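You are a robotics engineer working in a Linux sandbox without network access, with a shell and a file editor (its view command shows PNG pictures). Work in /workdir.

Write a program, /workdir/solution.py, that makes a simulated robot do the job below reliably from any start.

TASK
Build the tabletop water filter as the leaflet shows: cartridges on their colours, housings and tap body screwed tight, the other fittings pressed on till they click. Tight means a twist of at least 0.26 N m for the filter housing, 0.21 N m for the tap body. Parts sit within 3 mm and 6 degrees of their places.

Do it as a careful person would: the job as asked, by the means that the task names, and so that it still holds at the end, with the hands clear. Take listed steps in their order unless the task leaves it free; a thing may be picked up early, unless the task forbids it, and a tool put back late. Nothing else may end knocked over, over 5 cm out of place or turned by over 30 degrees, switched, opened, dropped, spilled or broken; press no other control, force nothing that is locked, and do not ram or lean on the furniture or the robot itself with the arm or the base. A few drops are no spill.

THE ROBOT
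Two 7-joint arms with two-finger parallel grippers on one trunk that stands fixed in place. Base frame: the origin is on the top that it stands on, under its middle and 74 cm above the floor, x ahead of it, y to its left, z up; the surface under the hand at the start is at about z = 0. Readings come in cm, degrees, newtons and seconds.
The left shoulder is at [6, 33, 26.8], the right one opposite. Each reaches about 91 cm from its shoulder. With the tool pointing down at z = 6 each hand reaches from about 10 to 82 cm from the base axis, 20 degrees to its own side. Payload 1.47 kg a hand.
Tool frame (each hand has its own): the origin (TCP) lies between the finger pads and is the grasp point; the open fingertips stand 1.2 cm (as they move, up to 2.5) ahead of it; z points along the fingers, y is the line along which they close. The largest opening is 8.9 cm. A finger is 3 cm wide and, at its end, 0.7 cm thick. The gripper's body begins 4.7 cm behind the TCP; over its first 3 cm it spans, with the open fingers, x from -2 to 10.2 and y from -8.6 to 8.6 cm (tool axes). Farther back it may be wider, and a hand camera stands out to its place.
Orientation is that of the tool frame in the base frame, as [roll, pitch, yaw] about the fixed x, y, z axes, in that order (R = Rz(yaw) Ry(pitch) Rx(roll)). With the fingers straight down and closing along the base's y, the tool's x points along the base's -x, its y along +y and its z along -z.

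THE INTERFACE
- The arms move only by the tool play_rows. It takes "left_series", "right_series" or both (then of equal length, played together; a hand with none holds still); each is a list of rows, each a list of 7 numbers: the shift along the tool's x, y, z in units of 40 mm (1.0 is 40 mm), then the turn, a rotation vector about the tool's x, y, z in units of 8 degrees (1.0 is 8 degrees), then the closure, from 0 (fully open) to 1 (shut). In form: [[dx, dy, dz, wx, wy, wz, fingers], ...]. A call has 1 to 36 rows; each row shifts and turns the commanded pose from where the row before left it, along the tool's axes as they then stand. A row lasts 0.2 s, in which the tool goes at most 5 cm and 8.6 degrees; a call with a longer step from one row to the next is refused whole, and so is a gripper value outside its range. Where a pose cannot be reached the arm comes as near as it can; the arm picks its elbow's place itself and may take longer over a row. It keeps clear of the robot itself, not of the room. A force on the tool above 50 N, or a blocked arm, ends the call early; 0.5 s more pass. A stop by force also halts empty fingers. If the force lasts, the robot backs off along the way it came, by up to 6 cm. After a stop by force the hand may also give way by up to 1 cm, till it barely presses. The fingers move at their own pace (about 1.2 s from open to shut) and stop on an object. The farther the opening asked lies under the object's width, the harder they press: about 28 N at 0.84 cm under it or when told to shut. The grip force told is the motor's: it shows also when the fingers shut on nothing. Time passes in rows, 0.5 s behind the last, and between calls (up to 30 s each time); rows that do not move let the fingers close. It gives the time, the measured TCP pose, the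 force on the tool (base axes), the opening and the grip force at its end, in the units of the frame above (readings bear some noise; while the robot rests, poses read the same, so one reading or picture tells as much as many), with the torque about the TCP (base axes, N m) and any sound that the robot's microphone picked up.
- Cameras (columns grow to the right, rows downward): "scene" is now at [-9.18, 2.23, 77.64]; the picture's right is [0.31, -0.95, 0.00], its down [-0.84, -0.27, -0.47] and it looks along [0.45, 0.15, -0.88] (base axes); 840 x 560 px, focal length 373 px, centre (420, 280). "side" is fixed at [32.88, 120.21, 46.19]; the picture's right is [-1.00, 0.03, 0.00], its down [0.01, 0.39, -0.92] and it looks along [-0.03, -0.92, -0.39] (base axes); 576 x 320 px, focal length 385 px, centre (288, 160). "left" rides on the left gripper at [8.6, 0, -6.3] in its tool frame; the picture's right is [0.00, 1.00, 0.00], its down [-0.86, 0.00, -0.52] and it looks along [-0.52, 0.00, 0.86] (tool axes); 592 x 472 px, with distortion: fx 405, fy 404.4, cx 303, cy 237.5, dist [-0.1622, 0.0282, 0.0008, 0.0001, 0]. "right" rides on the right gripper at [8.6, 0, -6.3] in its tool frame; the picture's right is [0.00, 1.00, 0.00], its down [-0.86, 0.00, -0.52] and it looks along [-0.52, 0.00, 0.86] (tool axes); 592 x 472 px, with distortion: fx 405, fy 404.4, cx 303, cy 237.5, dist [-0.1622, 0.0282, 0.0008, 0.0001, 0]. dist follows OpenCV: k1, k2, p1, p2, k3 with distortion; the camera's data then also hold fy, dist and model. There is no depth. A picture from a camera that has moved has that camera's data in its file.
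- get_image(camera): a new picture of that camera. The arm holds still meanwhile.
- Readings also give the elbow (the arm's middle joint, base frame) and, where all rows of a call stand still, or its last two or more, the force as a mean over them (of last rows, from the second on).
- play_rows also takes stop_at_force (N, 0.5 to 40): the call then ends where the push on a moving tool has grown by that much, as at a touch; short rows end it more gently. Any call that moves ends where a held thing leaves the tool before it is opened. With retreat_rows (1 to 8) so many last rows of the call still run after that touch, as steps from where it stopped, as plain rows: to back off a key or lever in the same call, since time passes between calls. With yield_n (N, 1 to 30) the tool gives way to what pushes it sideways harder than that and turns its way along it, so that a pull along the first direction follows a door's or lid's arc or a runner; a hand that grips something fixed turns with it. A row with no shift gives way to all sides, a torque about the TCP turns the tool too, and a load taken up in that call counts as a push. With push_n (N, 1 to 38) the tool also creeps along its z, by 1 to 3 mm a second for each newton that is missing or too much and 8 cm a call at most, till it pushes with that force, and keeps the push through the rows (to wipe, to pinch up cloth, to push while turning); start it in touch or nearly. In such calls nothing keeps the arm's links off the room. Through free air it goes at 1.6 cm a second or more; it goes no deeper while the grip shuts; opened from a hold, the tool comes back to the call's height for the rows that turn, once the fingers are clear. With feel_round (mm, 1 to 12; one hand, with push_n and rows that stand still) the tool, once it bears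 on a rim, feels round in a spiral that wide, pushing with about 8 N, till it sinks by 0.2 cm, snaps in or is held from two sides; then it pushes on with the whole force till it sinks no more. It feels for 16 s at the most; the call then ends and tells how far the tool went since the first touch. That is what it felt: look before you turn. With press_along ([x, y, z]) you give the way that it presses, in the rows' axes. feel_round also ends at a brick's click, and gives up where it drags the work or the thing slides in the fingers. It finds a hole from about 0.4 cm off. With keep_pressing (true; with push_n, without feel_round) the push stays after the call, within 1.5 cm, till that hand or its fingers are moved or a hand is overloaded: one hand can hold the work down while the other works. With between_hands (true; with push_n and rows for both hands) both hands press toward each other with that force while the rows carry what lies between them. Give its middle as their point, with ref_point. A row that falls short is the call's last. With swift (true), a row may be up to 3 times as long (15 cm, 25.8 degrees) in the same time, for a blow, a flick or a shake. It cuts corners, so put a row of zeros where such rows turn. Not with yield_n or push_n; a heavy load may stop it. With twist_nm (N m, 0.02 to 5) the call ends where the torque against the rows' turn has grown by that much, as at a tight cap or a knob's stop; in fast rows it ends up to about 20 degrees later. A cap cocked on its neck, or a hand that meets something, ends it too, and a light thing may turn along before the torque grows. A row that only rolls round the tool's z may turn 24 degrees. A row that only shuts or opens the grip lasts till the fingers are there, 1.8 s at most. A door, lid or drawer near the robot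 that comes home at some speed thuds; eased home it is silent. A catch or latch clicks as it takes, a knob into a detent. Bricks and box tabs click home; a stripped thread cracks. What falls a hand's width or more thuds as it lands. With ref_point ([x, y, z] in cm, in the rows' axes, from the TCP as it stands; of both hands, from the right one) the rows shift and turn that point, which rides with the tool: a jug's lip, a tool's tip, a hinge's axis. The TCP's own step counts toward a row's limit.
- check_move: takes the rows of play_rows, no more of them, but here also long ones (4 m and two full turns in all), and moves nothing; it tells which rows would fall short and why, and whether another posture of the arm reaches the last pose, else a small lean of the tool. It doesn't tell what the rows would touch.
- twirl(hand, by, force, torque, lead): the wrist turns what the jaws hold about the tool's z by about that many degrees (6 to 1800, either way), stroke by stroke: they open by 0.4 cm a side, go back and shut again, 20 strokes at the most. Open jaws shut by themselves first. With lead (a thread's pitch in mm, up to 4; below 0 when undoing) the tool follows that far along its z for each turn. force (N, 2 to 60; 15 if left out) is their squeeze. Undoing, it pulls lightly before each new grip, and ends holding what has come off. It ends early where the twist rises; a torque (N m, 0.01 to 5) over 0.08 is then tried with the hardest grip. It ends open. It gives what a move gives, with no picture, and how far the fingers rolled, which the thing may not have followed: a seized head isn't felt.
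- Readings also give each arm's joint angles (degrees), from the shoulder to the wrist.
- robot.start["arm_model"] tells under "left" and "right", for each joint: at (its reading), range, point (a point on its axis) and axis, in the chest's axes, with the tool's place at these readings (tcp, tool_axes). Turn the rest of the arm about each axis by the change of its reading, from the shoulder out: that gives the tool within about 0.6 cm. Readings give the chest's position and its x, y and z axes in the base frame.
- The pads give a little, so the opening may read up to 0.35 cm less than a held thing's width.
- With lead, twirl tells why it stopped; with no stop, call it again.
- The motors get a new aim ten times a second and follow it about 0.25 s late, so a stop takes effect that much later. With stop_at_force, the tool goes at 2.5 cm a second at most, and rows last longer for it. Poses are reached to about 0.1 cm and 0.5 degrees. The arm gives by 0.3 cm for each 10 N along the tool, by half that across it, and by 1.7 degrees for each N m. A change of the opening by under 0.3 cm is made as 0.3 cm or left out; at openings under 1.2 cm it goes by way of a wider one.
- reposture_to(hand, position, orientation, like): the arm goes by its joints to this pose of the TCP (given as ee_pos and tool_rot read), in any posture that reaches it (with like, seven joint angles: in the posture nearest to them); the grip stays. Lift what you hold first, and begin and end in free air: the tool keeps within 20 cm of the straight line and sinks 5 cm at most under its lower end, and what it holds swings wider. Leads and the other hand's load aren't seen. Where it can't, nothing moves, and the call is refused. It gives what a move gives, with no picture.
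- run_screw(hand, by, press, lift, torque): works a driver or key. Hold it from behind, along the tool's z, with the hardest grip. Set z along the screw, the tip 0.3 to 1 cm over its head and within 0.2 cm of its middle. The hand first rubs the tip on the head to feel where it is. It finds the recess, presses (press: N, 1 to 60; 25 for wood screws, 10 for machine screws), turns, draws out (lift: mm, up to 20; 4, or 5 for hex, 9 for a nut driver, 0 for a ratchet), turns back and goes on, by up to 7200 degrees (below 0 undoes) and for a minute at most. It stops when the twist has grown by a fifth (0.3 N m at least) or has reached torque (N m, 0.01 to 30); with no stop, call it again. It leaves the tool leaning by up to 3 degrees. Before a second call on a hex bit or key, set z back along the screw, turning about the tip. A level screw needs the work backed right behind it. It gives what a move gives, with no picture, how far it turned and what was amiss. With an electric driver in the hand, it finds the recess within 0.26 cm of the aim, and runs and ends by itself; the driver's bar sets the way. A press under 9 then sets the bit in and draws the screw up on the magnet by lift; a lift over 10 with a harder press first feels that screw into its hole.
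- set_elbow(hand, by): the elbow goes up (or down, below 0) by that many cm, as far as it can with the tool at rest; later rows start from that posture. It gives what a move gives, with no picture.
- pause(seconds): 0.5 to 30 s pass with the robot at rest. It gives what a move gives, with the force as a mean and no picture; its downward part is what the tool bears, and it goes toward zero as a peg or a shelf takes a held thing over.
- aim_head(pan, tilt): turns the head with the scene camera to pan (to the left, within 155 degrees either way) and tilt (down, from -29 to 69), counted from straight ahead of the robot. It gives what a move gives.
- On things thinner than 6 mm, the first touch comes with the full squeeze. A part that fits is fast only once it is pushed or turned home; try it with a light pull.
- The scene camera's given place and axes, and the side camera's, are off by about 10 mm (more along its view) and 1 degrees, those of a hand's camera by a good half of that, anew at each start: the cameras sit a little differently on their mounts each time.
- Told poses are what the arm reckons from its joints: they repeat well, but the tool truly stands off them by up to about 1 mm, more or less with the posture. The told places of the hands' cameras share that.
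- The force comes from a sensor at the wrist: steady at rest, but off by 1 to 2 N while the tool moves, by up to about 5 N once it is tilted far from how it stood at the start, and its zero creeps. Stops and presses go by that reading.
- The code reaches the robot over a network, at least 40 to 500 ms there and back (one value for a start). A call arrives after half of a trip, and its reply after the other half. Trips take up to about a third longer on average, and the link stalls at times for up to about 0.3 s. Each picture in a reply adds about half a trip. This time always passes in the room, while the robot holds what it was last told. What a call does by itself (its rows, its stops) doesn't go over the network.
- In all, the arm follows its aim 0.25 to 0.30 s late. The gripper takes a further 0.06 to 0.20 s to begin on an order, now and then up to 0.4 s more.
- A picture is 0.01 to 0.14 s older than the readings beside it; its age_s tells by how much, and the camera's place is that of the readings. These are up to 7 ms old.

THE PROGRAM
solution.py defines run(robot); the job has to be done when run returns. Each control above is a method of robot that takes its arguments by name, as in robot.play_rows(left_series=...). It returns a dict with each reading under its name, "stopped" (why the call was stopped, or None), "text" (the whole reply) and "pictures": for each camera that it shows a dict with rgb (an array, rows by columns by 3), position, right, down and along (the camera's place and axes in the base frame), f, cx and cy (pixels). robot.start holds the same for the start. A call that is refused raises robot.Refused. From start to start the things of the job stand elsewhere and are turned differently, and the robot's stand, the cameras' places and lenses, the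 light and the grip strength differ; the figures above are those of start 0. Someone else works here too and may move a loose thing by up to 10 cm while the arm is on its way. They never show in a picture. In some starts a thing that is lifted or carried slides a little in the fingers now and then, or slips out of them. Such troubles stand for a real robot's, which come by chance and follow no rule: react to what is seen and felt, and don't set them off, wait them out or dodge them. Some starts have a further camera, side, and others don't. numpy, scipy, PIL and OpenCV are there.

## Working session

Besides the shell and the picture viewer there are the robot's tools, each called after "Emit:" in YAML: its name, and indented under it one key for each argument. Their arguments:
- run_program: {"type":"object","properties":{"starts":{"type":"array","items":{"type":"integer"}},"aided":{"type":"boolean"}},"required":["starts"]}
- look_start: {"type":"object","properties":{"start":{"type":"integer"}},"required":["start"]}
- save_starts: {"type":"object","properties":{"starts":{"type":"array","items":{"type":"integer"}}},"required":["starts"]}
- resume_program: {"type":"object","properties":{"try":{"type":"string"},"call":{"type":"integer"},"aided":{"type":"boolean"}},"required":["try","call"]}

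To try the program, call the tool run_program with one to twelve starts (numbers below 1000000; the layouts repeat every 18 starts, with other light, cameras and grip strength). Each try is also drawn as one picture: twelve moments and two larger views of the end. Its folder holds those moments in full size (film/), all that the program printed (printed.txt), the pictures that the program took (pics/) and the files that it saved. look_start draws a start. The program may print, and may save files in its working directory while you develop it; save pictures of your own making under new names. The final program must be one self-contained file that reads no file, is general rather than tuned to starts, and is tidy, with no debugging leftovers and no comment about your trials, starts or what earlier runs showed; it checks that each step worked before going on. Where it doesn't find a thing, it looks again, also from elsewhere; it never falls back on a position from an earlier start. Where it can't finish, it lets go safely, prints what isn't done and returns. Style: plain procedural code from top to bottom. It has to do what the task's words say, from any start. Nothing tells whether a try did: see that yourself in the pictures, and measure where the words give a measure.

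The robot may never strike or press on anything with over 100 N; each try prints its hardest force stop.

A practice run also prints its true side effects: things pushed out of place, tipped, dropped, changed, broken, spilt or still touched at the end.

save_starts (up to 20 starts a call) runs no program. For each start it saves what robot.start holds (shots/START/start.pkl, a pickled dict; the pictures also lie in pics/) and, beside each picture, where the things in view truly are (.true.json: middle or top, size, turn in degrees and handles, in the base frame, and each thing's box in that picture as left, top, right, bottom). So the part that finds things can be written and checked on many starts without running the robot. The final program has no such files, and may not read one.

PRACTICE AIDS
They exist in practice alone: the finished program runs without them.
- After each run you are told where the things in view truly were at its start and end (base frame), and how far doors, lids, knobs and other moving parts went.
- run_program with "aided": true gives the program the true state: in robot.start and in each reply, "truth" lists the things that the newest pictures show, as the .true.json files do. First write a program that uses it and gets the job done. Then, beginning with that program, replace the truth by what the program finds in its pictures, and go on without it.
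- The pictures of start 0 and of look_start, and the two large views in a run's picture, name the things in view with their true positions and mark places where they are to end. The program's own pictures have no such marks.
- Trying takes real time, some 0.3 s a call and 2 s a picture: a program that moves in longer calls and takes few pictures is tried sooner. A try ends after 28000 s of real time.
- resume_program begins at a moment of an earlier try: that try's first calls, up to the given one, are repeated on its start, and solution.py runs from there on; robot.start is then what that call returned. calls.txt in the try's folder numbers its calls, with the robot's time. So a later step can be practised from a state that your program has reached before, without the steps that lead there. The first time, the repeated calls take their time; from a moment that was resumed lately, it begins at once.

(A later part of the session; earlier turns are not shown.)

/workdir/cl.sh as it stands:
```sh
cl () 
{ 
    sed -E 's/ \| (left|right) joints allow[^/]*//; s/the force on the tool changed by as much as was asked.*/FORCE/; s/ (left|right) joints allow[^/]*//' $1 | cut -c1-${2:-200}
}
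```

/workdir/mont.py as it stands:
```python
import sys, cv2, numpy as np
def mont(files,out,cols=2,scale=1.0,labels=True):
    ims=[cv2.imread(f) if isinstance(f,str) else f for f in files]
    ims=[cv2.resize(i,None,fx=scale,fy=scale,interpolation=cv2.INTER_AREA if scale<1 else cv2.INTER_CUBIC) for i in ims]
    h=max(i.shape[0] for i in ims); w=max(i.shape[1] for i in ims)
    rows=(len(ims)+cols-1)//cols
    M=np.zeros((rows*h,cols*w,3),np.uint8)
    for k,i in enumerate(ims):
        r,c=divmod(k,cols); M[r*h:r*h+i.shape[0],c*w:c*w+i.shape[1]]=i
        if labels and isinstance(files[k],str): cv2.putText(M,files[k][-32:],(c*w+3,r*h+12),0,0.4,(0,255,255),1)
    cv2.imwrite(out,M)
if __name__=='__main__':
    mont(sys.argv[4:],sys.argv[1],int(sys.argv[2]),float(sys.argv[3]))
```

```bash
cd /workdir; cat src/50_see.py; python3 - <<'E'
from mont import mont
mont(['runs/011_start23/o/0373_after.jpg','runs/011_start26/o/0291_after.jpg','runs/011_start26/o/0309_after.jpg','runs/011_start26/o/0283_see.jpg'],'v/a.png',2,1.0)
E
```

```text
# ---------------------------------------------------------------- seeing

WIDTH, HEIGHT = 720, 560  # of a picture without its distortion
MOUNT = np.array([[0, -0.8558, -0.5173, 8.62], [1, 0, 0, 0], [0, -0.5173, 0.8558, -6.35], [0, 0, 0, 1]])

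COLOURS = {  # hue, saturation, its spread along and across, brightness, its spread as a logarithm
    "red": (1, 0.62, 0.16, 0.06, 0.50, 0.6), "orange": (24, 0.80, 0.10, 0.05, 0.58, 0.6),
    "yellow": (43, 0.78, 0.14, 0.06, 0.52, 0.7), "green": (141, 0.54, 0.14, 0.07, 0.35, 0.8),
    "blue": (220, 0.65, 0.14, 0.06, 0.42, 0.8), "pink": (-21, 0.44, 0.09, 0.05, 0.52, 0.6),
    "wood": (31, 0.46, 0.10, 0.04, 0.48, 0.5), "tray": (214, 0.14, 0.045, 0.035, 0.32, 0.4),
    "black": (20, 0.05, 0.14, 0.10, 0.12, 0.55), "grey": (20, 0.01, 0.06, 0.04, 0.33, 0.35),
    "white": (30, 0.04, 0.08, 0.05, 0.74, 0.28)}
CONTRAST = {"black": -1, "hole": -1, "finger": -1, "white": 1, "rim": 1}  # darker or lighter than what is beside it


def colour_shares(pixels):
    """For pixels (..., 3), the chance of each of COLOURS (..., 11)."""
    red, green, blue = np.moveaxis(np.asarray(pixels, np.float32), -1, 0)[..., None]
    value = np.maximum(np.maximum(red, green), blue) + 3
    a, b = (red - (green + blue) / 2) / value, (green - blue) * 0.866 / value
    stretch = (value - 3 - np.minimum(np.minimum(red, green), blue)) / value / (np.hypot(a, b) + 1e-6)
    a, b = a * stretch, b * stretch
    hue, saturation, along, across, light, spread = np.array(list(COLOURS.values()), np.float32).T
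    cos, sin = np.cos(np.radians(hue)), np.sin(np.radians(hue))
    miss = (((a * cos + b * sin - saturation) / along) ** 2 + ((b * cos - a * sin) / across) ** 2
            + ((np.log(value / 255) - np.log(light)) / spread) ** 2)
    chance = (1 + miss / 8) ** -4
    return chance / (chance.sum(axis=-1, keepdims=True) + 0.02)


def make_view(hand, picture):
    lens = np.array([[picture["f"], 0, picture["cx"]], [0, picture["fy"], picture["cy"]], [0, 0, 1]])
    pinhole = np.array([[picture["f"], 0, WIDTH / 2], [0, picture["f"], HEIGHT / 2], [0, 0, 1]])
    x, y = cv2.initUndistortRectifyMap(lens, np.array(picture["dist"]), None, pinhole, (WIDTH, HEIGHT), cv2.CV_32FC1)
    rows, columns = picture["rgb"].shape[:2]
    image = cv2.GaussianBlur(cv2.remap(picture["rgb"], x, y, cv2.INTER_CUBIC, borderMode=cv2.BORDER_REPLICATE), (0, 0), 0.6)
    eye = shift(*picture["position"])
    eye[:3, :3] = Rotation.from_matrix(np.array([picture["right"], picture["down"], picture["along"]]).T).as_matrix()
    return {"hand": hand, "told": eye @ inverse(MOUNT), "read": read_pose(hand), "opening": opening(hand),
            "focal": picture["f"], "image": image, "filled": (x > 3) & (x < columns - 4) & (y > 3) & (y < rows - 4)}


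def look(hand):
    view = make_view(hand, S["robot"].get_image(camera=hand)["pictures"][hand])
    S["views"] = S["views"][-19:] + [view]
    S["fine"][hand] = tool_of(view)
    return view


def tool_of(view):
    """The tool's pose at a picture: the camera's told place is finer than the reading, but has a steady bias."""
    bias = S[view["hand"]]["bias"]
    pose = bias @ view["told"]
    pose[:3, 3] = view["told"][:3, 3] + bias[:3, 3]
    return pose


def camera(view):
    return tool_of(view) @ S[view["hand"]]["mount"]


def before(view, pose):
    """The pose in the camera's own frame."""
    return inverse(camera(view)) @ pose


def project(view, seen, points):
    """The pixels of a thing's points, given the thing's pose in the camera's frame."""
    points = carry(seen, points)
    return points[..., :2] / np.maximum(points[..., 2:], 0.5) * view["focal"] + (WIDTH / 2, HEIGHT / 2)


def on_level(view, pixels, height):
    """Where the pixels' rays meet a level plane."""
    eye = camera(view)
    rays = np.c_[(pixels - (WIDTH / 2, HEIGHT / 2)) / view["focal"], np.ones(len(pixels))] @ eye[:3, :3].T
    return eye[:3, 3] + rays * ((height - eye[2, 3]) / np.minimum(rays[:, 2:], -1e-3))


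def pick(image, pixels):
    spots = np.round(pixels).astype(int)
    return image[np.clip(spots[..., 1], 0, image.shape[0] - 1), np.clip(spots[..., 0], 0, image.shape[1] - 1)]


def middle(form, pose):
    return carry(pose, form["middle"])


def in_sight(view, form, pose):
    seen = before(view, pose)
    depth = middle(form, seen)[2]
    off = np.abs(project(view, seen, form["middle"]) - (WIDTH / 2, HEIGHT / 2)) - (WIDTH / 2, HEIGHT / 2)
    return depth > 2 and off.max() < form["radius"] * view["focal"] / depth


def paint(mask, view, form, seen, value):
    pixels = np.clip(project(view, seen, form["points"]), -3000, 3000).astype(np.int32)
    for first, last in form["spans"]:
        cv2.fillConvexPoly(mask, cv2.convexHull(pixels[first:last]), value)


def open_part(view, hiders=(), fingers=True):
    """The pixels that show neither the fingers nor any of the hiders (shape, pose)."""
    hidden = np.zeros((HEIGHT, WIDTH), np.uint8)
    if fingers:
        paint(hidden, view, finger_shape(view["opening"]), inverse(S[view["hand"]]["mount"]), 1)
        hidden = cv2.dilate(hidden, np.ones((S[view["hand"]]["finger margin"],) * 2, np.uint8))
    for form, pose in hiders:
        if in_sight(view, form, pose):
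            paint(hidden, view, form, before(view, pose), 1)
    return view["filled"] & (cv2.dilate(hidden, np.ones((5, 5), np.uint8)) == 0)


def outline(view, form, seen, most=300):
    """Points on a shape's visible edges, their outward normals in the picture and the colours inside of them."""
    pixels = np.clip(project(view, seen, form["points"]), -3000, 3000).astype(np.float32)
    eye, start, run = inverse(seen)[:3, 3], form["cores"][:, 0], form["cores"][:, 1] - form["cores"][:, 0]
    part = np.clip(((eye - start) * run).sum(axis=1) / ((run ** 2).sum(axis=1) + 1e-9), 0.002, 0.998)
    distance = np.linalg.norm(start + part[:, None] * run - eye, axis=1)
    labels, sides = np.zeros((HEIGHT, WIDTH), np.uint8), []
    for k in np.argsort(-distance):
        first, last = form["spans"][k]
        hull = cv2.convexHull(pixels[first:last], returnPoints=False).ravel() + first
        cv2.fillConvexPoly(labels, (pixels[hull] * 16).astype(np.int32), int(k + 1), shift=4)
        sides.append((hull, np.append(hull[1:], hull[0]), np.full(len(hull), k)))
    tail, head, solid = np.hstack(sides)
    step = pixels[head] - pixels[tail]
    length = np.linalg.norm(step, axis=1) + 1e-6
    total = np.cumsum(length)
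    along = np.arange(0, total[-1], max(1.5, total[-1] / 12 / most))
    side = np.searchsorted(total, along)
    part = (1 - (total[side] - along) / length[side])[:, None]
    normals = step[side, ::-1] * (1, -1) / length[side, None]
    spots, solid = pixels[tail[side]] + part * step[side], solid[side]
    colours = np.array([""] + form["colours"])
    inner, outer = pick(labels, spots - 1.4 * normals), pick(labels, spots + 1.8 * normals)
    keep = np.flatnonzero((inner == solid + 1) & (colours[inner] != colours[outer]) & (colours[inner] != "deck")
                          & (np.r_[np.inf, distance][outer] > distance[solid]) & pick(view["filled"], spots))
    keep = keep[np.linspace(0, len(keep) - 1, min(most, len(keep))).astype(int)]
    points = form["points"][tail[side]] * (1 - part) + form["points"][head[side]] * part
    return points[keep], normals[keep], colours[inner[keep]]


def edges(view, spots, normals, colours, reach):
    """Along each normal: where edges lie and how well each suits the colour inside of it."""
    steps = np.arange(-reach - 2, reach + 2.5)
    lines = (spots[:, None] + steps[:, None] * normals[:, None]).astype(np.float32)
    beside = (normals[:, None, ::-1] * (0.8, -0.8)).astype(np.float32)
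    samples = sum(cv2.remap(view["image"], lines + k * beside, None, cv2.INTER_LINEAR).astype(np.float32)
                  for k in (-1, 1)) * (0.5 / S[view["hand"]]["white"])
    slope = np.linalg.norm(samples[:, 2:] - samples[:, :-2], axis=2)
    left, peak, right = slope[:, :-2], slope[:, 1:-1], slope[:, 2:]
    offsets = steps[2:-2] + np.clip(0.5 * (left - right) / np.minimum(left - 2 * peak + right, -1e-6), -0.5, 0.5)
    light = samples.mean(axis=2)
    sharp = (peak / (light[:, 2:-2] + 30) / 0.16) ** 2
    contrast = np.array([CONTRAST.get(colour, 0) for colour in colours])[:, None]
    suits = np.where(contrast * (light[:, :-4] - light[:, 4:]) < 0, 0.1, 1.0)
    for k, colour in enumerate(list(COLOURS)[:6]):
        rows = colours == colour
        if rows.any():
            share = colour_shares(samples[rows])[..., k]
            suits[rows] = np.clip(0.25 + 2 * (share[:, :-4] - share[:, 4:]), 0.1, 1)
    return offsets, ((peak >= left) & (peak > right)) * suits * sharp / (1 + sharp)


def align(items, slack, reaches):
    """Finds the changes that lay shapes on the pictures' edges.

    An item is (view, mask, shape, a function from the changes to the shape's pose in the camera's frame).
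    Returns the changes, their spread, and for each item how many points were seen and how many lie on an edge.
    """
    change, stiffness = np.zeros(len(slack)), np.diag(np.asarray(slack, float) ** -2)
    spread, tally = np.array(slack, float), np.zeros((len(items), 2))
    for reach in reaches:
        found = []
        for k, (view, mask, form, seen) in enumerate(items):
            points, normals, colours = outline(view, form, seen(change), 500 if form["radius"] > 10 else 250)
            spots = project(view, seen(change), points)
            keep = pick(mask, spots)
            if keep.sum() > 5:
                points, normals, spots = points[keep], normals[keep], spots[keep]
                moves = [((project(view, seen(change + 1e-3 * step), points) - spots) * normals).sum(axis=1) / 1e-3
                         for step in np.eye(len(slack))]
                found.append((np.array(moves).T, *edges(view, spots, normals, colours[keep], reach), np.full(len(spots), k)))
        if not found:
            break
        moves, offsets, strengths, owner = (np.concatenate(column) for column in zip(*found))
        step = np.zeros(len(slack))
        for blur in np.geomspace(reach * 0.6, max(0.7, reach * 0.2), 7):
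            pull = strengths * np.exp(-0.5 * ((offsets - (moves @ step)[:, None]) / blur) ** 2)
            total = pull.sum(axis=1)
            weighted = moves.T * (total / (total + 0.2) / blur ** 2 / 8)
            aim = (pull * offsets).sum(axis=1) / (total + 1e-9)
            step = np.linalg.solve(weighted @ moves + stiffness, weighted @ aim - stiffness @ change)
        change = change + step
        spread = np.sqrt(np.diag(np.linalg.inv(weighted @ moves + stiffness)))
        support = (strengths * np.exp(-0.5 * (offsets - (moves @ step)[:, None]) ** 2 / 1.2 ** 2)).max(axis=1)
        tally = np.array([np.bincount(owner, weights, len(items)) for weights in (None, support)]).T
    return change, spread, tally


def refine(sights, form, pose, axes, slack, reaches=(8, 4, 2)):
    """Fits one thing to the (view, mask) sights; slack is its freedom along and about the given axes.

    Returns the pose, the share of its outline that lies on edges, and the spread of the result.
    """
    def changed(change):
        return nudged(axes, change) @ inverse(axes) @ pose

    items = [(view, mask, form, lambda change, back=inverse(camera(view)): back @ changed(change)) for view, mask in sights]
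    change, spread, tally = align(items, slack, reaches)
    return changed(change), tally[:, 1].sum() / (tally[:, 0].sum() + 15), spread


def calibrate(hand, views, base):
    """Finds how the camera sits on the hand, and its colour cast, from pictures of the fingers and of the base."""
    def mount(change):
        return nudged(np.eye(4), change[:6] + start) @ MOUNT

    S[hand]["bias"] = nudged(np.eye(4), np.median(
        [np.r_[view["read"][:3, 3] - view["told"][:3, 3], turn_vector(view["read"] @ inverse(view["told"]))]
         for view in views], axis=0))
    fingers = [(view, view["filled"], finger_shape(view["opening"]), lambda change: inverse(mount(change)))
               for view in views[-4:]]
    bases = [(view, open_part(view), SHAPES["base"],
              lambda change, pose=tool_of(view): inverse(pose @ mount(change)) @ nudged(base, change[6:]))
             for view in views if in_sight(view, SHAPES["base"], base)]
    plain = {**views[-1], "image": np.max([view["image"] for view in views], axis=0)}  # the fingers alone stay dark
    guesses = []
    for offset in product((-0.6, 0, 0.6), (-0.6, 0, 0.6), (-1, 0, 1)):
        start = np.r_[MOUNT[:3, :3] @ offset, 0, 0, 0]
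        change, _, tally = align([(plain, *fingers[-1][1:])], [1] * 3 + [0.01] * 3, (30, 15, 8, 4))
        guesses.append((tally[0, 1] / (tally[0, 0] + 15), start + change))
    start = max(guesses, key=lambda guess: guess[0])[1]
    change = align(bases + fingers, [0.3, 0.3, 0.3, 1, 1, 0.01, 0.8, 0.8, 0.05, 0.05, 0.05, 3], (22, 14, 10, 8, 6))[0]
    start, base = start + change[:6], nudged(base, change[6:])
    change, _, tally = align(bases + fingers, [0.3, 0.3, 0.3, 1, 1, 0.6, 0.3, 0.3, 0.05, 0.05, 0.05, 1], (6, 4, 4, 2, 2))
    S[hand]["mount"], S[hand]["finger margin"], base = mount(change), 9, nudged(base, change[6:])
    deck = np.array([(x, -2.0, TOP) for x in range(-15, 5)])
    pixels = np.vstack([pick(view["image"], project(view, before(view, base), deck)) for view in views[-3:]]) + 1.0
    S[hand]["white"] = np.median(pixels / pixels[:, 1:2], axis=0).astype(np.float32)
    return base, tally[:len(bases), 1].sum() / (tally[:len(bases), 0].sum() + 15)
```

View /workdir/v/a.png

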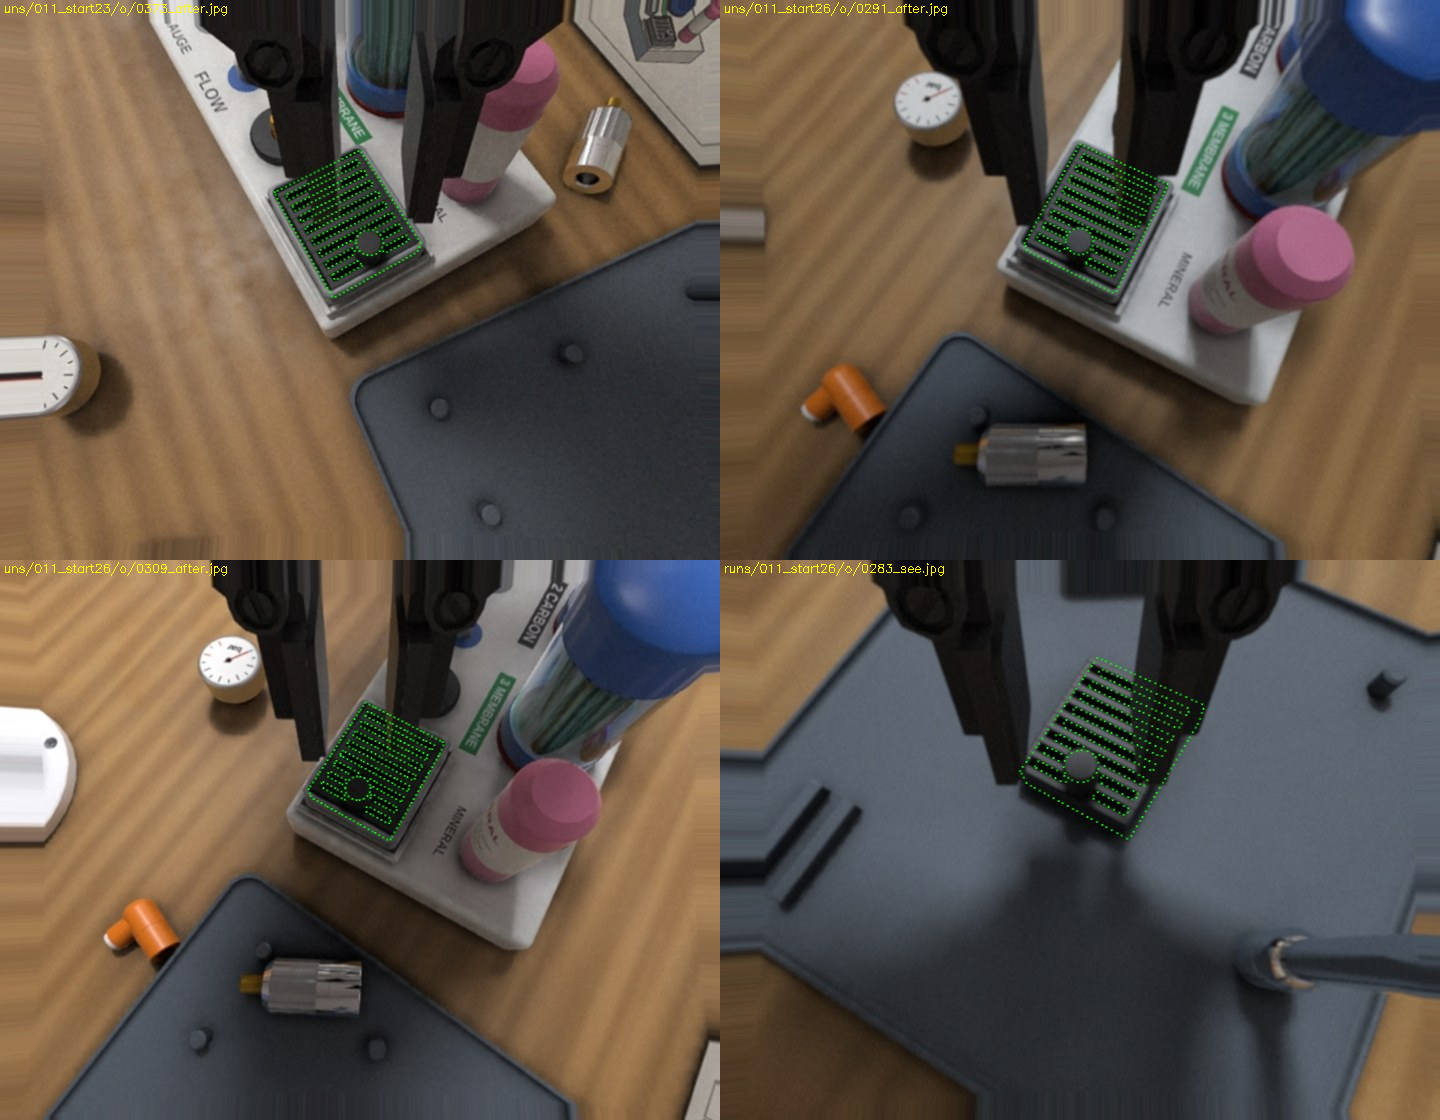

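```bash
cd /workdir; cat src/60_find.py
```

```text
# ---------------------------------------------------------------- finding things

def resting(kind, tilt, spin=0):
    """A thing's rest on the ground, spun about its own axis and then tipped over toward +x."""
    pose = turn((0, 1, 0), tilt) @ turn(UP, spin)
    return shift(*-middle(SHAPES[kind], pose)[:2], -lowest(kind, pose)) @ pose


def lowest(kind, pose):
    return carry(pose, SHAPES[kind]["points"])[:, 2].min()


STANDING, LYING, ELBOW_LYING = [(0, 0)], [(90, 0)], [(90, 6), (90, 174)]
LOOKS = {  # a telling colour, where on the thing it is, the size of that patch, and the rests as tilt and spin
    "base": ("green", (*SOCKETS["green"], TOP), 1.2, STANDING),
    "housing": ("blue", (0, 0, 9), 1.5, STANDING + LYING),
    "green cartridge": ("green", (0, 0, 8.6), 1.0, STANDING + LYING),
    "yellow cartridge": ("yellow", (0, 0, 8.6), 1.0, STANDING + LYING),
    "mineral cartridge": ("pink", (0, 0, 7.4), 0.8, STANDING + LYING),
    "ring": ("red", (0, 0, 0.2), 2.1, STANDING),
    "red elbow": ("red", (0, 0, 2), 0.7, STANDING + ELBOW_LYING),
    "orange elbow": ("orange", (0, 0, 2), 0.7, STANDING + ELBOW_LYING),
    "flow knob": ("blue", (0, 0, 1.8), 0.8, STANDING),
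    "gauge": ("white", (0, 0, 3.4), 1.0, STANDING),
    "drip grid": ("black", (0, 0, 1.2), 1.5, STANDING),
    "black cartridge": ("black", (0, 0, 7), 1.2, STANDING + LYING),
    "tap washer": ("black", (0, 0, 0.5), 1.0, STANDING),
    "tap body": ("yellow", (0, 0, 5.7), 0.4, STANDING + LYING),
    "drip well": ("grey", (0, 0, 1.0), 2.0, STANDING),
    "spout": ("black", (6.7, 0, 5.6), 0.5, [(93, 91), (93, -91)]),
}
FALLEN = {  # the same for further rests that a fall may leave
    "housing": ("blue", (0, 0, 0.7), 1.5, [(180, 0)]),
    "mineral cartridge": ("pink", (0, 0, 1), 0.8, [(180, 0)]),
    "flow knob": ("blue", (0, 0, 1.1), 0.8, LYING + [(180, 0)]),
    "gauge": ("yellow", (0, 0, 0.8), 0.5, LYING + [(58, 0), (180, 0)]),
}
GROUNDS = {"ring": 1.0, "tap washer": 1.0, "base": 0.0}  # first guesses of the height at which things rest
FLAT = {"base", "ring tray", "peg tray"}  # other things stand on these
ROUND = {"housing", "green cartridge", "yellow cartridge", "black cartridge", "mineral cartridge", "ring",
         "flow knob", "gauge", "tap washer", "tap body"}


def upright(pose):
    return pose[2, 2] > 0.9


def share_map(view, colour):
    """The chance of a colour all over the picture, at half its size."""
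    if "shares" not in view:
        small = cv2.resize(view["image"], (WIDTH // 2, HEIGHT // 2), interpolation=cv2.INTER_AREA)
        small = np.minimum(small / S[view["hand"]]["white"], 255).astype(int) // 4
        codes, where = np.unique(small @ (4096, 64, 1), return_inverse=True)
        table = colour_shares(np.stack([codes // 4096, codes // 64 % 64, codes % 64], axis=1) * 4 + 2)
        view["shares"] = (table * 255).astype(np.uint8), where.reshape(small.shape[:2]).astype(np.uint16)
    table, where = view["shares"]
    return table[where, list(COLOURS).index(colour)] / np.float32(255)


def hiders(view, kind, pose, things):
    """Those of the things that are nearer to the camera than this one."""
    eye = camera(view)[:3, 3]
    distance = np.linalg.norm(middle(SHAPES[kind], pose) - eye)
    return [(SHAPES[thing["kind"]], thing["pose"]) for thing in things if thing["kind"] not in FLAT
            and (kind in FLAT or np.linalg.norm(middle(SHAPES[thing["kind"]], thing["pose"]) - eye) < distance)]


def edge_maps(view, low, high):
    """For a window of the picture: the strength of its edges in eight directions."""
    window = view["image"][low[1]:high[1], low[0]:high[0]].astype(np.float32)
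    dx, dy = (cv2.Sobel(window, -1, *order, scale=0.25) for order in ((1, 0), (0, 1)))
    xx, xy, yy = ((a * b).sum(axis=2) for a, b in ((dx, dx), (dx, dy), (dy, dy)))
    sharp = (xx + yy) / ((window.mean(axis=2) + 30) * 0.16) ** 2
    strength = sharp / (1 + sharp)
    return np.array([cv2.dilate(strength * ((c * c * xx + 2 * c * s * xy + s * s * yy) / (xx + yy + 1e-3)) ** 6, None)
                     for c, s, _ in map(heading, np.arange(8) * 22.5)], np.float32)


def slide(view, mask, form, poses, reach):
    """Slides each pose's outline over the picture by up to reach pixels; returns the best score and pose of each."""
    outlines = []
    for pose in poses:
        points, normals, colours = outline(view, form, before(view, pose), 110)
        outlines.append((project(view, before(view, pose), points), normals, colours))
    every = np.vstack([spots for spots, _, _ in outlines])
    if len(every) < 20:
        return []
    low, high = (every.min(axis=0) - reach - 6).astype(int), (every.max(axis=0) + reach + 7).astype(int)
    inner_low, inner_high = np.maximum(low, 0), np.minimum(high, (WIDTH, HEIGHT))
    window = np.s_[inner_low[1]:inner_high[1], inner_low[0]:inner_high[0]]
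    border = [(inner_low[k] - low[k], high[k] - inner_high[k]) for k in (1, 0)]
    strengths = np.pad(edge_maps(view, inner_low, inner_high) * mask[window], [(0, 0)] + border)
    shown = np.pad(mask[window], border).ravel()
    names = [colour for colour in set(form["colours"]) if colour in COLOURS]
    shares = np.array([np.pad(cv2.resize(share_map(view, colour), (WIDTH, HEIGHT))[window], border) for colour in names]
                      + [np.full(strengths.shape[1:], 0.4, np.float32)]).ravel()
    stride, size, wide = max(2, int(reach / 14)), shown.size, strengths.shape[2]
    moves = np.stack(np.meshgrid(*[np.arange(-int(reach), int(reach) + 1, stride)] * 2), axis=-1).reshape(-1, 2)
    results = []
    for pose, (spots, normals, colours) in zip(poses, outlines):
        on, inside = ((np.round(spots - low - k * normals).astype(int) @ (1, wide))[:, None] + moves @ (1, wide) for k in (0, 2))
        direction = np.round(np.arctan2(normals[:, 1], normals[:, 0]) * 8 / np.pi).astype(int) % 8
        layer = np.array([names.index(colour) if colour in names else len(names) for colour in colours], int)
        suits = np.minimum(0.15 + 1.5 * shares[inside + size * layer[:, None]], 1)
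        scores = (strengths.ravel()[on + size * direction[:, None]] * suits).sum(axis=0) / (
            0.7 * shown[on].sum(axis=0) + 0.3 * len(spots) + 5)
        centre = middle(form, pose)
        pixel = project(view, before(view, pose), form["middle"]) + moves[scores.argmax()]
        results.append((scores.max(), shift(*(on_level(view, pixel[None], centre[2])[0] - centre)) @ pose))
    return results


def settle(kind, pose, views, others, reaches=(6, 3, 2), rise=0.5, lean=0.3):
    """Fits a resting thing to all views that show it; returns its pose, the fit's quality and its spread."""
    form = SHAPES[kind]
    sights = [(view, open_part(view, hiders(view, kind, pose, others))) for view in views if in_sight(view, form, pose)]
    return refine(sights, form, pose, shift(*middle(form, pose)), [1, 1, rise, lean, lean, 10], reaches)


def best_variant(kind, pose, views, others, reaches=(6, 3, 2), rise=0.5, lean=0.3):
    """Fits a thing, also in those poses that are easily mistaken for this one; returns the best quality and pose."""
    variants, centre = [pose], shift(*middle(SHAPES[kind], pose))
    if kind == "drip grid" or kind in ROUND and not upright(pose):
        variants.append(centre @ turn(UP, 180) @ inverse(centre) @ pose)
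    if kind.endswith("elbow") and not upright(pose):
        variants += [pose @ turn(UP, roll) for roll in (-25, 25)]
    if kind == "drip grid":
        variants += [variant @ shift(slot, 0, 0) for variant in variants for slot in (-0.67, 0.67)]
    fits = [settle(kind, variant, views, others, reaches, rise, lean) for variant in variants]
    pose, quality, _ = max(fits, key=lambda fit: fit[1])
    return quality, pose


def patches(colour, size, view, mask):
    """Where the picture shows patches of a colour of about that size: (strength, pixel) pairs."""
    blur = size * view["focal"] / 2 / (camera(view)[2, 3] * 1.1)
    share = cv2.GaussianBlur(share_map(view, colour) * mask[::2, ::2], (0, 0), blur)
    span = 2 * int(blur) + 3
    rows, columns = np.nonzero((share >= cv2.dilate(share, np.ones((span, span), np.uint8))) & (share > 0.025))
    return [(share[row, column], np.array([column, row]) * 2.0) for row, column in zip(rows, columns)]


def search(kind, looks, views, others, count=1, deck=False):
    """Looks for things of a kind that are not among the others, with deck also on the base: (quality, pose) pairs."""
    form, (colour, key, size, rests) = SHAPES[kind], looks
    known = [(SHAPES["marks" if deck and thing["kind"] == "base" else thing["kind"]], thing["pose"])
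             for thing in others if thing["kind"] not in TRAYS]
    leads = []
    for view in views:
        for strength, pixel in patches(colour, size, view, open_part(view, known)):
            if any(on_ground(S["table"], on_level(view, pixel[None], height)[0]) for height in (1, key[2])):
                leads.append((strength / (1 + np.linalg.norm(pixel - (WIDTH / 2, HEIGHT / 2)) / 600), view, pixel))
    found = []
    for _, view, pixel in sorted(leads, key=lambda lead: -lead[0])[:14 * count * (1 + deck)]:
        sure = [{"kind": kind, "pose": pose} for quality, pose in found if quality > 0.55]
        if len(sure) >= count:
            break
        if not pick(open_part(view, [(form, thing["pose"]) for thing in sure], False), pixel):
            continue
        results = []
        for (tilt, spin), ground in product(rests, [GROUNDS.get(kind, 0.25), DECK][:1 + deck]):
            step = 360 if kind in ROUND and tilt % 180 == 0 else 6 if kind == "base" else 12
            poses = [placed(0, 0, ground, yaw) @ resting(kind, tilt, spin) for yaw in range(0, 360, step)]
            spot = on_level(view, pixel[None], carry(poses[0], np.array(key))[2])[0]
            if ground < DECK or DECK in supports(kind, spot):
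                poses = [shift(*(spot - carry(pose, np.array(key)))) @ pose for pose in poses]
                reach = (1.2 + 1.2 * size) * view["focal"] / np.linalg.norm(spot - camera(view)[:3, 3])
                mask = open_part(view, hiders(view, kind, poses[0], others + sure))
                results += sorted(slide(view, mask, form, poses, reach), key=lambda result: -result[0])[:2]
        for score, pose in sorted(results, key=lambda result: -result[0])[:3]:
            if score > 0.22:
                pose = settle(kind, pose, [view], others + sure, (5, 3), 0.01)[0]
                quality, pose = best_variant(kind, pose, views, others + sure, lean=6 if deck else 0.3)
                if on_ground(S["table"], middle(form, pose)):
                    found.append((quality, pose))
        found = best_apart(form, found)
    return found[:count]


def best_apart(form, found):
    """The finds from best to worst, without those that overlap a better one."""
    kept = []
    for quality, pose in sorted(found, key=lambda find: -find[0]):
        if all(np.linalg.norm(middle(form, pose) - middle(form, other)) > 4.5 for _, other in kept):
            kept.append((quality, pose))
    return kept
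```

```bash
cd /workdir; . ./cl.sh; for s in 24 25 26; do echo == $s; cl runs/011_start$s/notes.txt 150 | grep -E '^[0-9]' | awk '/after tap body|ERROR tap body/{f=1} f' | grep -vE ' (base|down|grip|stroke) ' | cut -c1-150 | head -70; done
```

```text
== 24
478 1174 after tap body 0.61 [0 0.01 0.04 0.31 0.15 -0.33] true None
478 1174 PLAN flow knob left True 30.0 30.0 2.80 0.80 [2.08 -13.9 0.01]
487 1195 see flow knob 0.61 [0.16 0.07 0 -0.05 -0.06 0.13]
493 1209 held flow knob 0.40 [0.02 0 0.01 0.01 -0.01 0.07] | 0.56 [-0.07 0 0.14 0.03 -4.19 0.25]
494 1213 touch flow knob 1.06 [-0.09 0.04] [-0.40 1.50 0.60 0.02 0.04 -0.03] 
495 1214 push 6 [-0.30 -0.30 0] [-0.02 0.11 -0.21] 
497 1219 felt flow knob -0.13 [-0.11 0.06] snap
501 1224 after flow knob 0.59 [0.01 0.02 -0.05 0.90 0.43 0.14] true None
501 1224 PLAN orange elbow right False 34.0 34.0 3.40 0.80 [1.00 -40.8 0.90]
506 1243 TROUBLE the right hand did not get there: None right hand out of reach, approached as far as the arm can: row 12 (row 12: the arm would meet 
507 1244 ERROR orange elbow Trouble('no hand finds a way to move it') 
507 1244 PLAN red elbow left False 19.1 6.00 3.40 0.80 [25.0 -22.8 0.90]
514 1268 see red elbow 0.75 [0.05 0.08 -0.07 0.77 0.01 4.96]
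520 1280 held red elbow 0.74 [-0.10 0.02 0.07 0.01 0.43 0.26] | 0.76 [-0.18 0.03 0.14 0.05 0.44 -0.03]
521 1284 set red elbow 0
523 1287 PLAN red elbow left False 30.5 60.0 2.80 0.80 [31.6 25.0 1.40]
525 1294 see red elbow 0.63 [0.02 -0.09 -0.16 0.49 0.90 -1.38]
529 1306 held red elbow 0.51 [-0.02 0 -0.01 0.12 -0.45 0.54] | 0.52 [-0.07 0.01 0.07 0.56 -1.31 0.44]
530 1310 set red elbow -0.08
532 1313 PLAN red elbow left True 0 0 1.80 0.80 [42.4 3.21 0.01]
534 1319 see red elbow 0.62 [-0.02 0.16 -0.01 -0.04 0.05 1.15]
538 1332 held red elbow 0.61 [-0.06 0 0.05 0.06 -0.08 -0.04] | 0.65 [-0.14 0 0.12 0.29 -0.79 0.08]
539 1336 touch red elbow 1.09 [-0.06 0.03] [0.10 0.40 0.90 0.03 -0.01 0] 
540 1337 push 6 [0.60 0.60 4.00] [0 0.01 -0.02] 
542 1341 felt red elbow 0.04 [-0.10 0.03] 
543 1342 push 11 [0.20 2.80 11.0] [-0.01 0 -0.02] 
544 1344 push 17 [-1.90 4.30 17.7] [0.02 0.04 -0.13] snap
548 1348 after red elbow 0.56 [-0.01 0.04 -0.13 -0.48 -0.09 -0.47] true [-0.53 0.06 -0.10 0 -91.0]
548 1348 PLAN gauge left True 0 0 4.00 0.80 [13.2 -10.7 0.01]
550 1356 see gauge 0.50 [-0.05 0.25 0.07 4.44 1.54 2.91]
554 1367 held gauge 0.26 [-0.02 0.01 0.02 -0.02 1.03 -0.08] | 0.49 [-0.18 0 0.08 0.46 4.68 -0.63]
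555 1371 touch gauge 0.09 [-0.05 0.01] [0.40 -0.10 0.80 0.01 0.03 0] 
556 1373 push 11 [0.10 2.30 11.3] [0 -0.03 -0.02] 
557 1374 push 17 [0.50 1.80 16.3] [0 -0.01 -0.03] 
558 1376 push 22 [0 2.40 20.1] [0 0.02 -0.16] snap
562 1380 after gauge 0.48 [0.06 0.04 -0.15 -1.13 -1.89 -0.19] true [0 0.08 -0.10 0 145.0]
562 1380 PLAN spout right True 0 0.01 1.20 0.80 [40.7 -42.0 0.50]
571 1401 see spout 0.46 [0.46 0.08 0 0.02 0.07 -1.55]
577 1414 held spout 0.57 [0.16 -0.05 0 0.26 0.47 -0.86] | 0.62 [0.21 -0.05 0.42 0.14 0.15 -1.71]
578 1418 touch spout 1.36 [0.07 -0.12] [0.10 -0.20 0.90 0.03 0.02 0.01] 
579 1419 push 6 [-1.10 -0.70 1.90] [-0.14 -0.15 -0.20] 
581 1423 felt spout 0.17 [-0.16 0.04] 
582 1424 push 11 [0.80 -1.70 7.30] [-0.01 -0.06 -0.09] 
583 1426 push 17 [0.70 -3.90 15.4] [0.01 -0.05 -0.16] 
584 1427 push 17 [0 -2.10 16.0] [0.02 -0.07 -0.16] 
585 1429 push 22 [1.70 -2.40 20.6] [-0.01 -0.14 -0.23] snap
589 1433 after spout 0.65 [0.11 0.02 0.28 0.26 -3.11 -1.44] true None
== 25
422 915 after tap body 0.58 [0.01 -0.05 -0.08 0.08 0.03 -0.63] true None
422 915 PLAN flow knob right True 30.0 30.1 2.80 0.80 [10.8 -5.37 0.01]
430 935 see flow knob 0.66 [0.15 -0.01 0 -0.04 -0.07 -0.91]
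435 949 held flow knob 0.46 [0 -0.01 0.02 -0.03 -0.06 -0.32] | 0.57 [-0.08 0 0.12 0.11 -3.44 0.83]
436 953 touch flow knob 1.02 [-0.12 0.06] [-0.60 0.60 -0.50 -0.04 0 0] 
437 954 push 6 [-0.10 3.00 0.60] [-0.03 -0.04 -0.17] 
439 958 felt flow knob 0.02 [-0.11 0.01] 
440 959 push 11 [1.40 2.00 5.80] [0.04 -0.01 -0.17] snap
444 962 after flow knob 0.71 [0.01 0 0.01 0.25 -0.46 -0.31] true None
444 962 PLAN orange elbow right False 4.09 4.00 3.40 0.80 [23.8 -15.3 1.40]
446 967 see orange elbow 0.79 [0.03 -0.06 0.06 -0.44 -0.38 5.28]
452 978 held orange elbow 0.63 [-0.11 -0.02 0.02 0.13 -0.22 -0.24] | 0.66 [-0.46 -0.02 0.35 -0.23 21.2 -0.14]
453 982 set orange elbow 0.01
455 984 PLAN orange elbow right False 30.8 60.0 2.80 0.80 [33.1 -25.9 1.41]
457 990 see orange elbow 0.78 [0.01 0.10 -0.09 0.11 1.68 -2.00]
461 1000 held orange elbow 0.71 [0.02 0 -0.04 0.10 -0.96 0.09] | 0.73 [0.01 0.01 -0.02 0.50 -1.58 -0.09]
462 1004 set orange elbow -0.05
464 1006 PLAN orange elbow right True 0 0.16 1.80 0.80 [15.3 12.3 0.01]
469 1014 see orange elbow 0.64 [-0.09 0.05 -0.01 -0.02 -0.04 2.04]
473 1021 held orange elbow 0.64 [-0.06 0 0.02 -0.10 -0.04 0.56] | 0.64 [-0.07 0 0.03 -0.30 -0.02 0.75]
474 1024 touch orange elbow 1.13 [-0.07 0.01] [0.70 -0.40 0 0.07 -0.06 0] 
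475 1025 push 6 [1.70 1.30 1.00] [0 -0.03 -0.14] 
477 1028 felt orange elbow 0.75 [-0.05 0.02] 
478 1029 push 11 [2.20 1.90 0.70] [0.04 -0.03 -0.43] 
479 1031 push 17 [1.80 1.40 9.10] [0.03 -0.03 -0.66] 
480 1032 push 17 [0.40 -1.20 14.1] [0.03 -0.02 -0.67] 
481 1033 push 22 [1.10 -0.40 18.5] [0.04 -0.03 -0.75] snap
485 1037 after orange elbow 0.51 [0.02 0.03 -0.05 -0.11 -0.25 -0.87] true [-0.51 0.07 -0.10 0 -93.0]
485 1037 PLAN red elbow right False 20.7 20.8 2.80 0.80 [11.9 3.54 0.91]
487 1044 see red elbow 0.72 [0.11 -0.01 0.01 0.12 -1.96 0.37]
491 1053 held red elbow 0.58 [-0.05 -0.01 0.01 -0.01 -0.10 0.56] | 0.58 [-0.07 -0.02 0.03 0.05 -0.18 0.73]
492 1057 set red elbow 0.12
494 1059 PLAN red elbow right False 30.7 60.0 2.80 0.80 [13.6 11.7 0.90]
496 1068 see red elbow 0.64 [0.02 -0.01 -0.14 0.07 0.98 -2.01]
503 1083 held red elbow 0.52 [0 0 -0.04 0.13 -0.67 0.45] | 0.49 [-0.06 0.03 0.03 0.05 2.51 -1.19]
504 1087 set red elbow -0.08
506 1089 PLAN red elbow right True 0 0.15 1.80 0.80 [15.3 12.1 0.01]
511 1096 see red elbow 0.68 [-0.08 0.02 -0.02 -0.07 -0.04 1.80]
515 1103 held red elbow 0.78 [0.01 0 0.02 0 -0.40 0.01] | 0.78 [0.01 0 0.02 0 -0.49 0]
516 1108 touch red elbow 0.10 [-0.04 -0.02] [0.30 0.20 1.40 -0.03 0.02 0.01] 
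517 1109 push 11 [0.50 0.20 6.70] [-0.01 -0.05 -0.02] 
518 1110 push 17 [0.40 -0.90 13.2] [-0.01 -0.05 -0.03] 
519 1111 push 17 [0.80 0 14.6] [0.06 -0.06 -0.13] snap
523 1115 after red elbow 0.58 [0.01 0.03 -0.06 -0.19 -0.20 -0.77] true [-0.55 0.06 -0.10 0 -93.0]
523 1115 PLAN gauge right True 15.0 15.1 4.00 0.80 [47.0 4.31 0.01]
527 1122 see gauge 0.59 [0.06 0.11 0.02 3.02 -2.95 1.06]
531 1132 held gauge 0.63 [-0.05 -0.01 0.04 0 0.07 0.10] | 0.64 [-0.08 0 0.07 0.07 -0.09 0.08]
532 1136 touch gauge 0.22 [0.09 -0.01] [0.50 -0.10 1.10 0.02 0.06 0.02] 
533 1138 push 11 [0.40 -1.60 7.30] [-0.04 -0.01 -0.10] 
534 1139 push 17 [0.80 -1.40 13.5] [-0.09 -0.04 -0.12] 
535 1140 push 17 [0.40 -1.50 16.2] [-0.09 -0.05 -0.14] 
536 1141 push 22 [-0.90 -2.30 19.8] [-0.11 -0.06 -0.25] snap
540 1144 after gauge 0.70 [0.04 -0.02 -0.39 2.28 -2.98 1.01] true [0.07 -0.04 -0.10 0 -180.0]
540 1144 PLAN spout right True 0 0.13 1.20 0.80 [43.7 -28.5 0.50]
545 1156 see spout 0.52 [-0.04 0.04 0.08 -0.57 4.70 -2.07]
551 1167 held spout 0.67 [0.03 -0.05 -0.02 0.08 0.16 -0.90] | 0.70 [0.07 -0.05 -0.21 -0.18 0.74 -2.25]
552 1171 touch spout 0.52 [-0.01 -0.02] [-0.30 -0.50 0.30 -0.01 -0.02 0] 
553 1172 push 11 [-0.30 -2.00 6.80] [-0.04 -0.10 -0.18] 
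554 1173 push 17 [0.20 -1.40 10.9] [-0.09 -0.12 -0.40] 
555 1174 push 17 [-0.60 -1.60 14.4] [-0.09 -0.15 -0.42] 
556 1176 push 22 [-0.90 -2.60 19.7] [-0.10 -0.18 -0.52] snap
560 1179 after spout 0.71 [-0.08 -0.09 0.16 -0.70 1.25 -1.75] true None
== 26
487 1026 ERROR tap body TimeoutError('cap') "solution.py", line 407, in command
```

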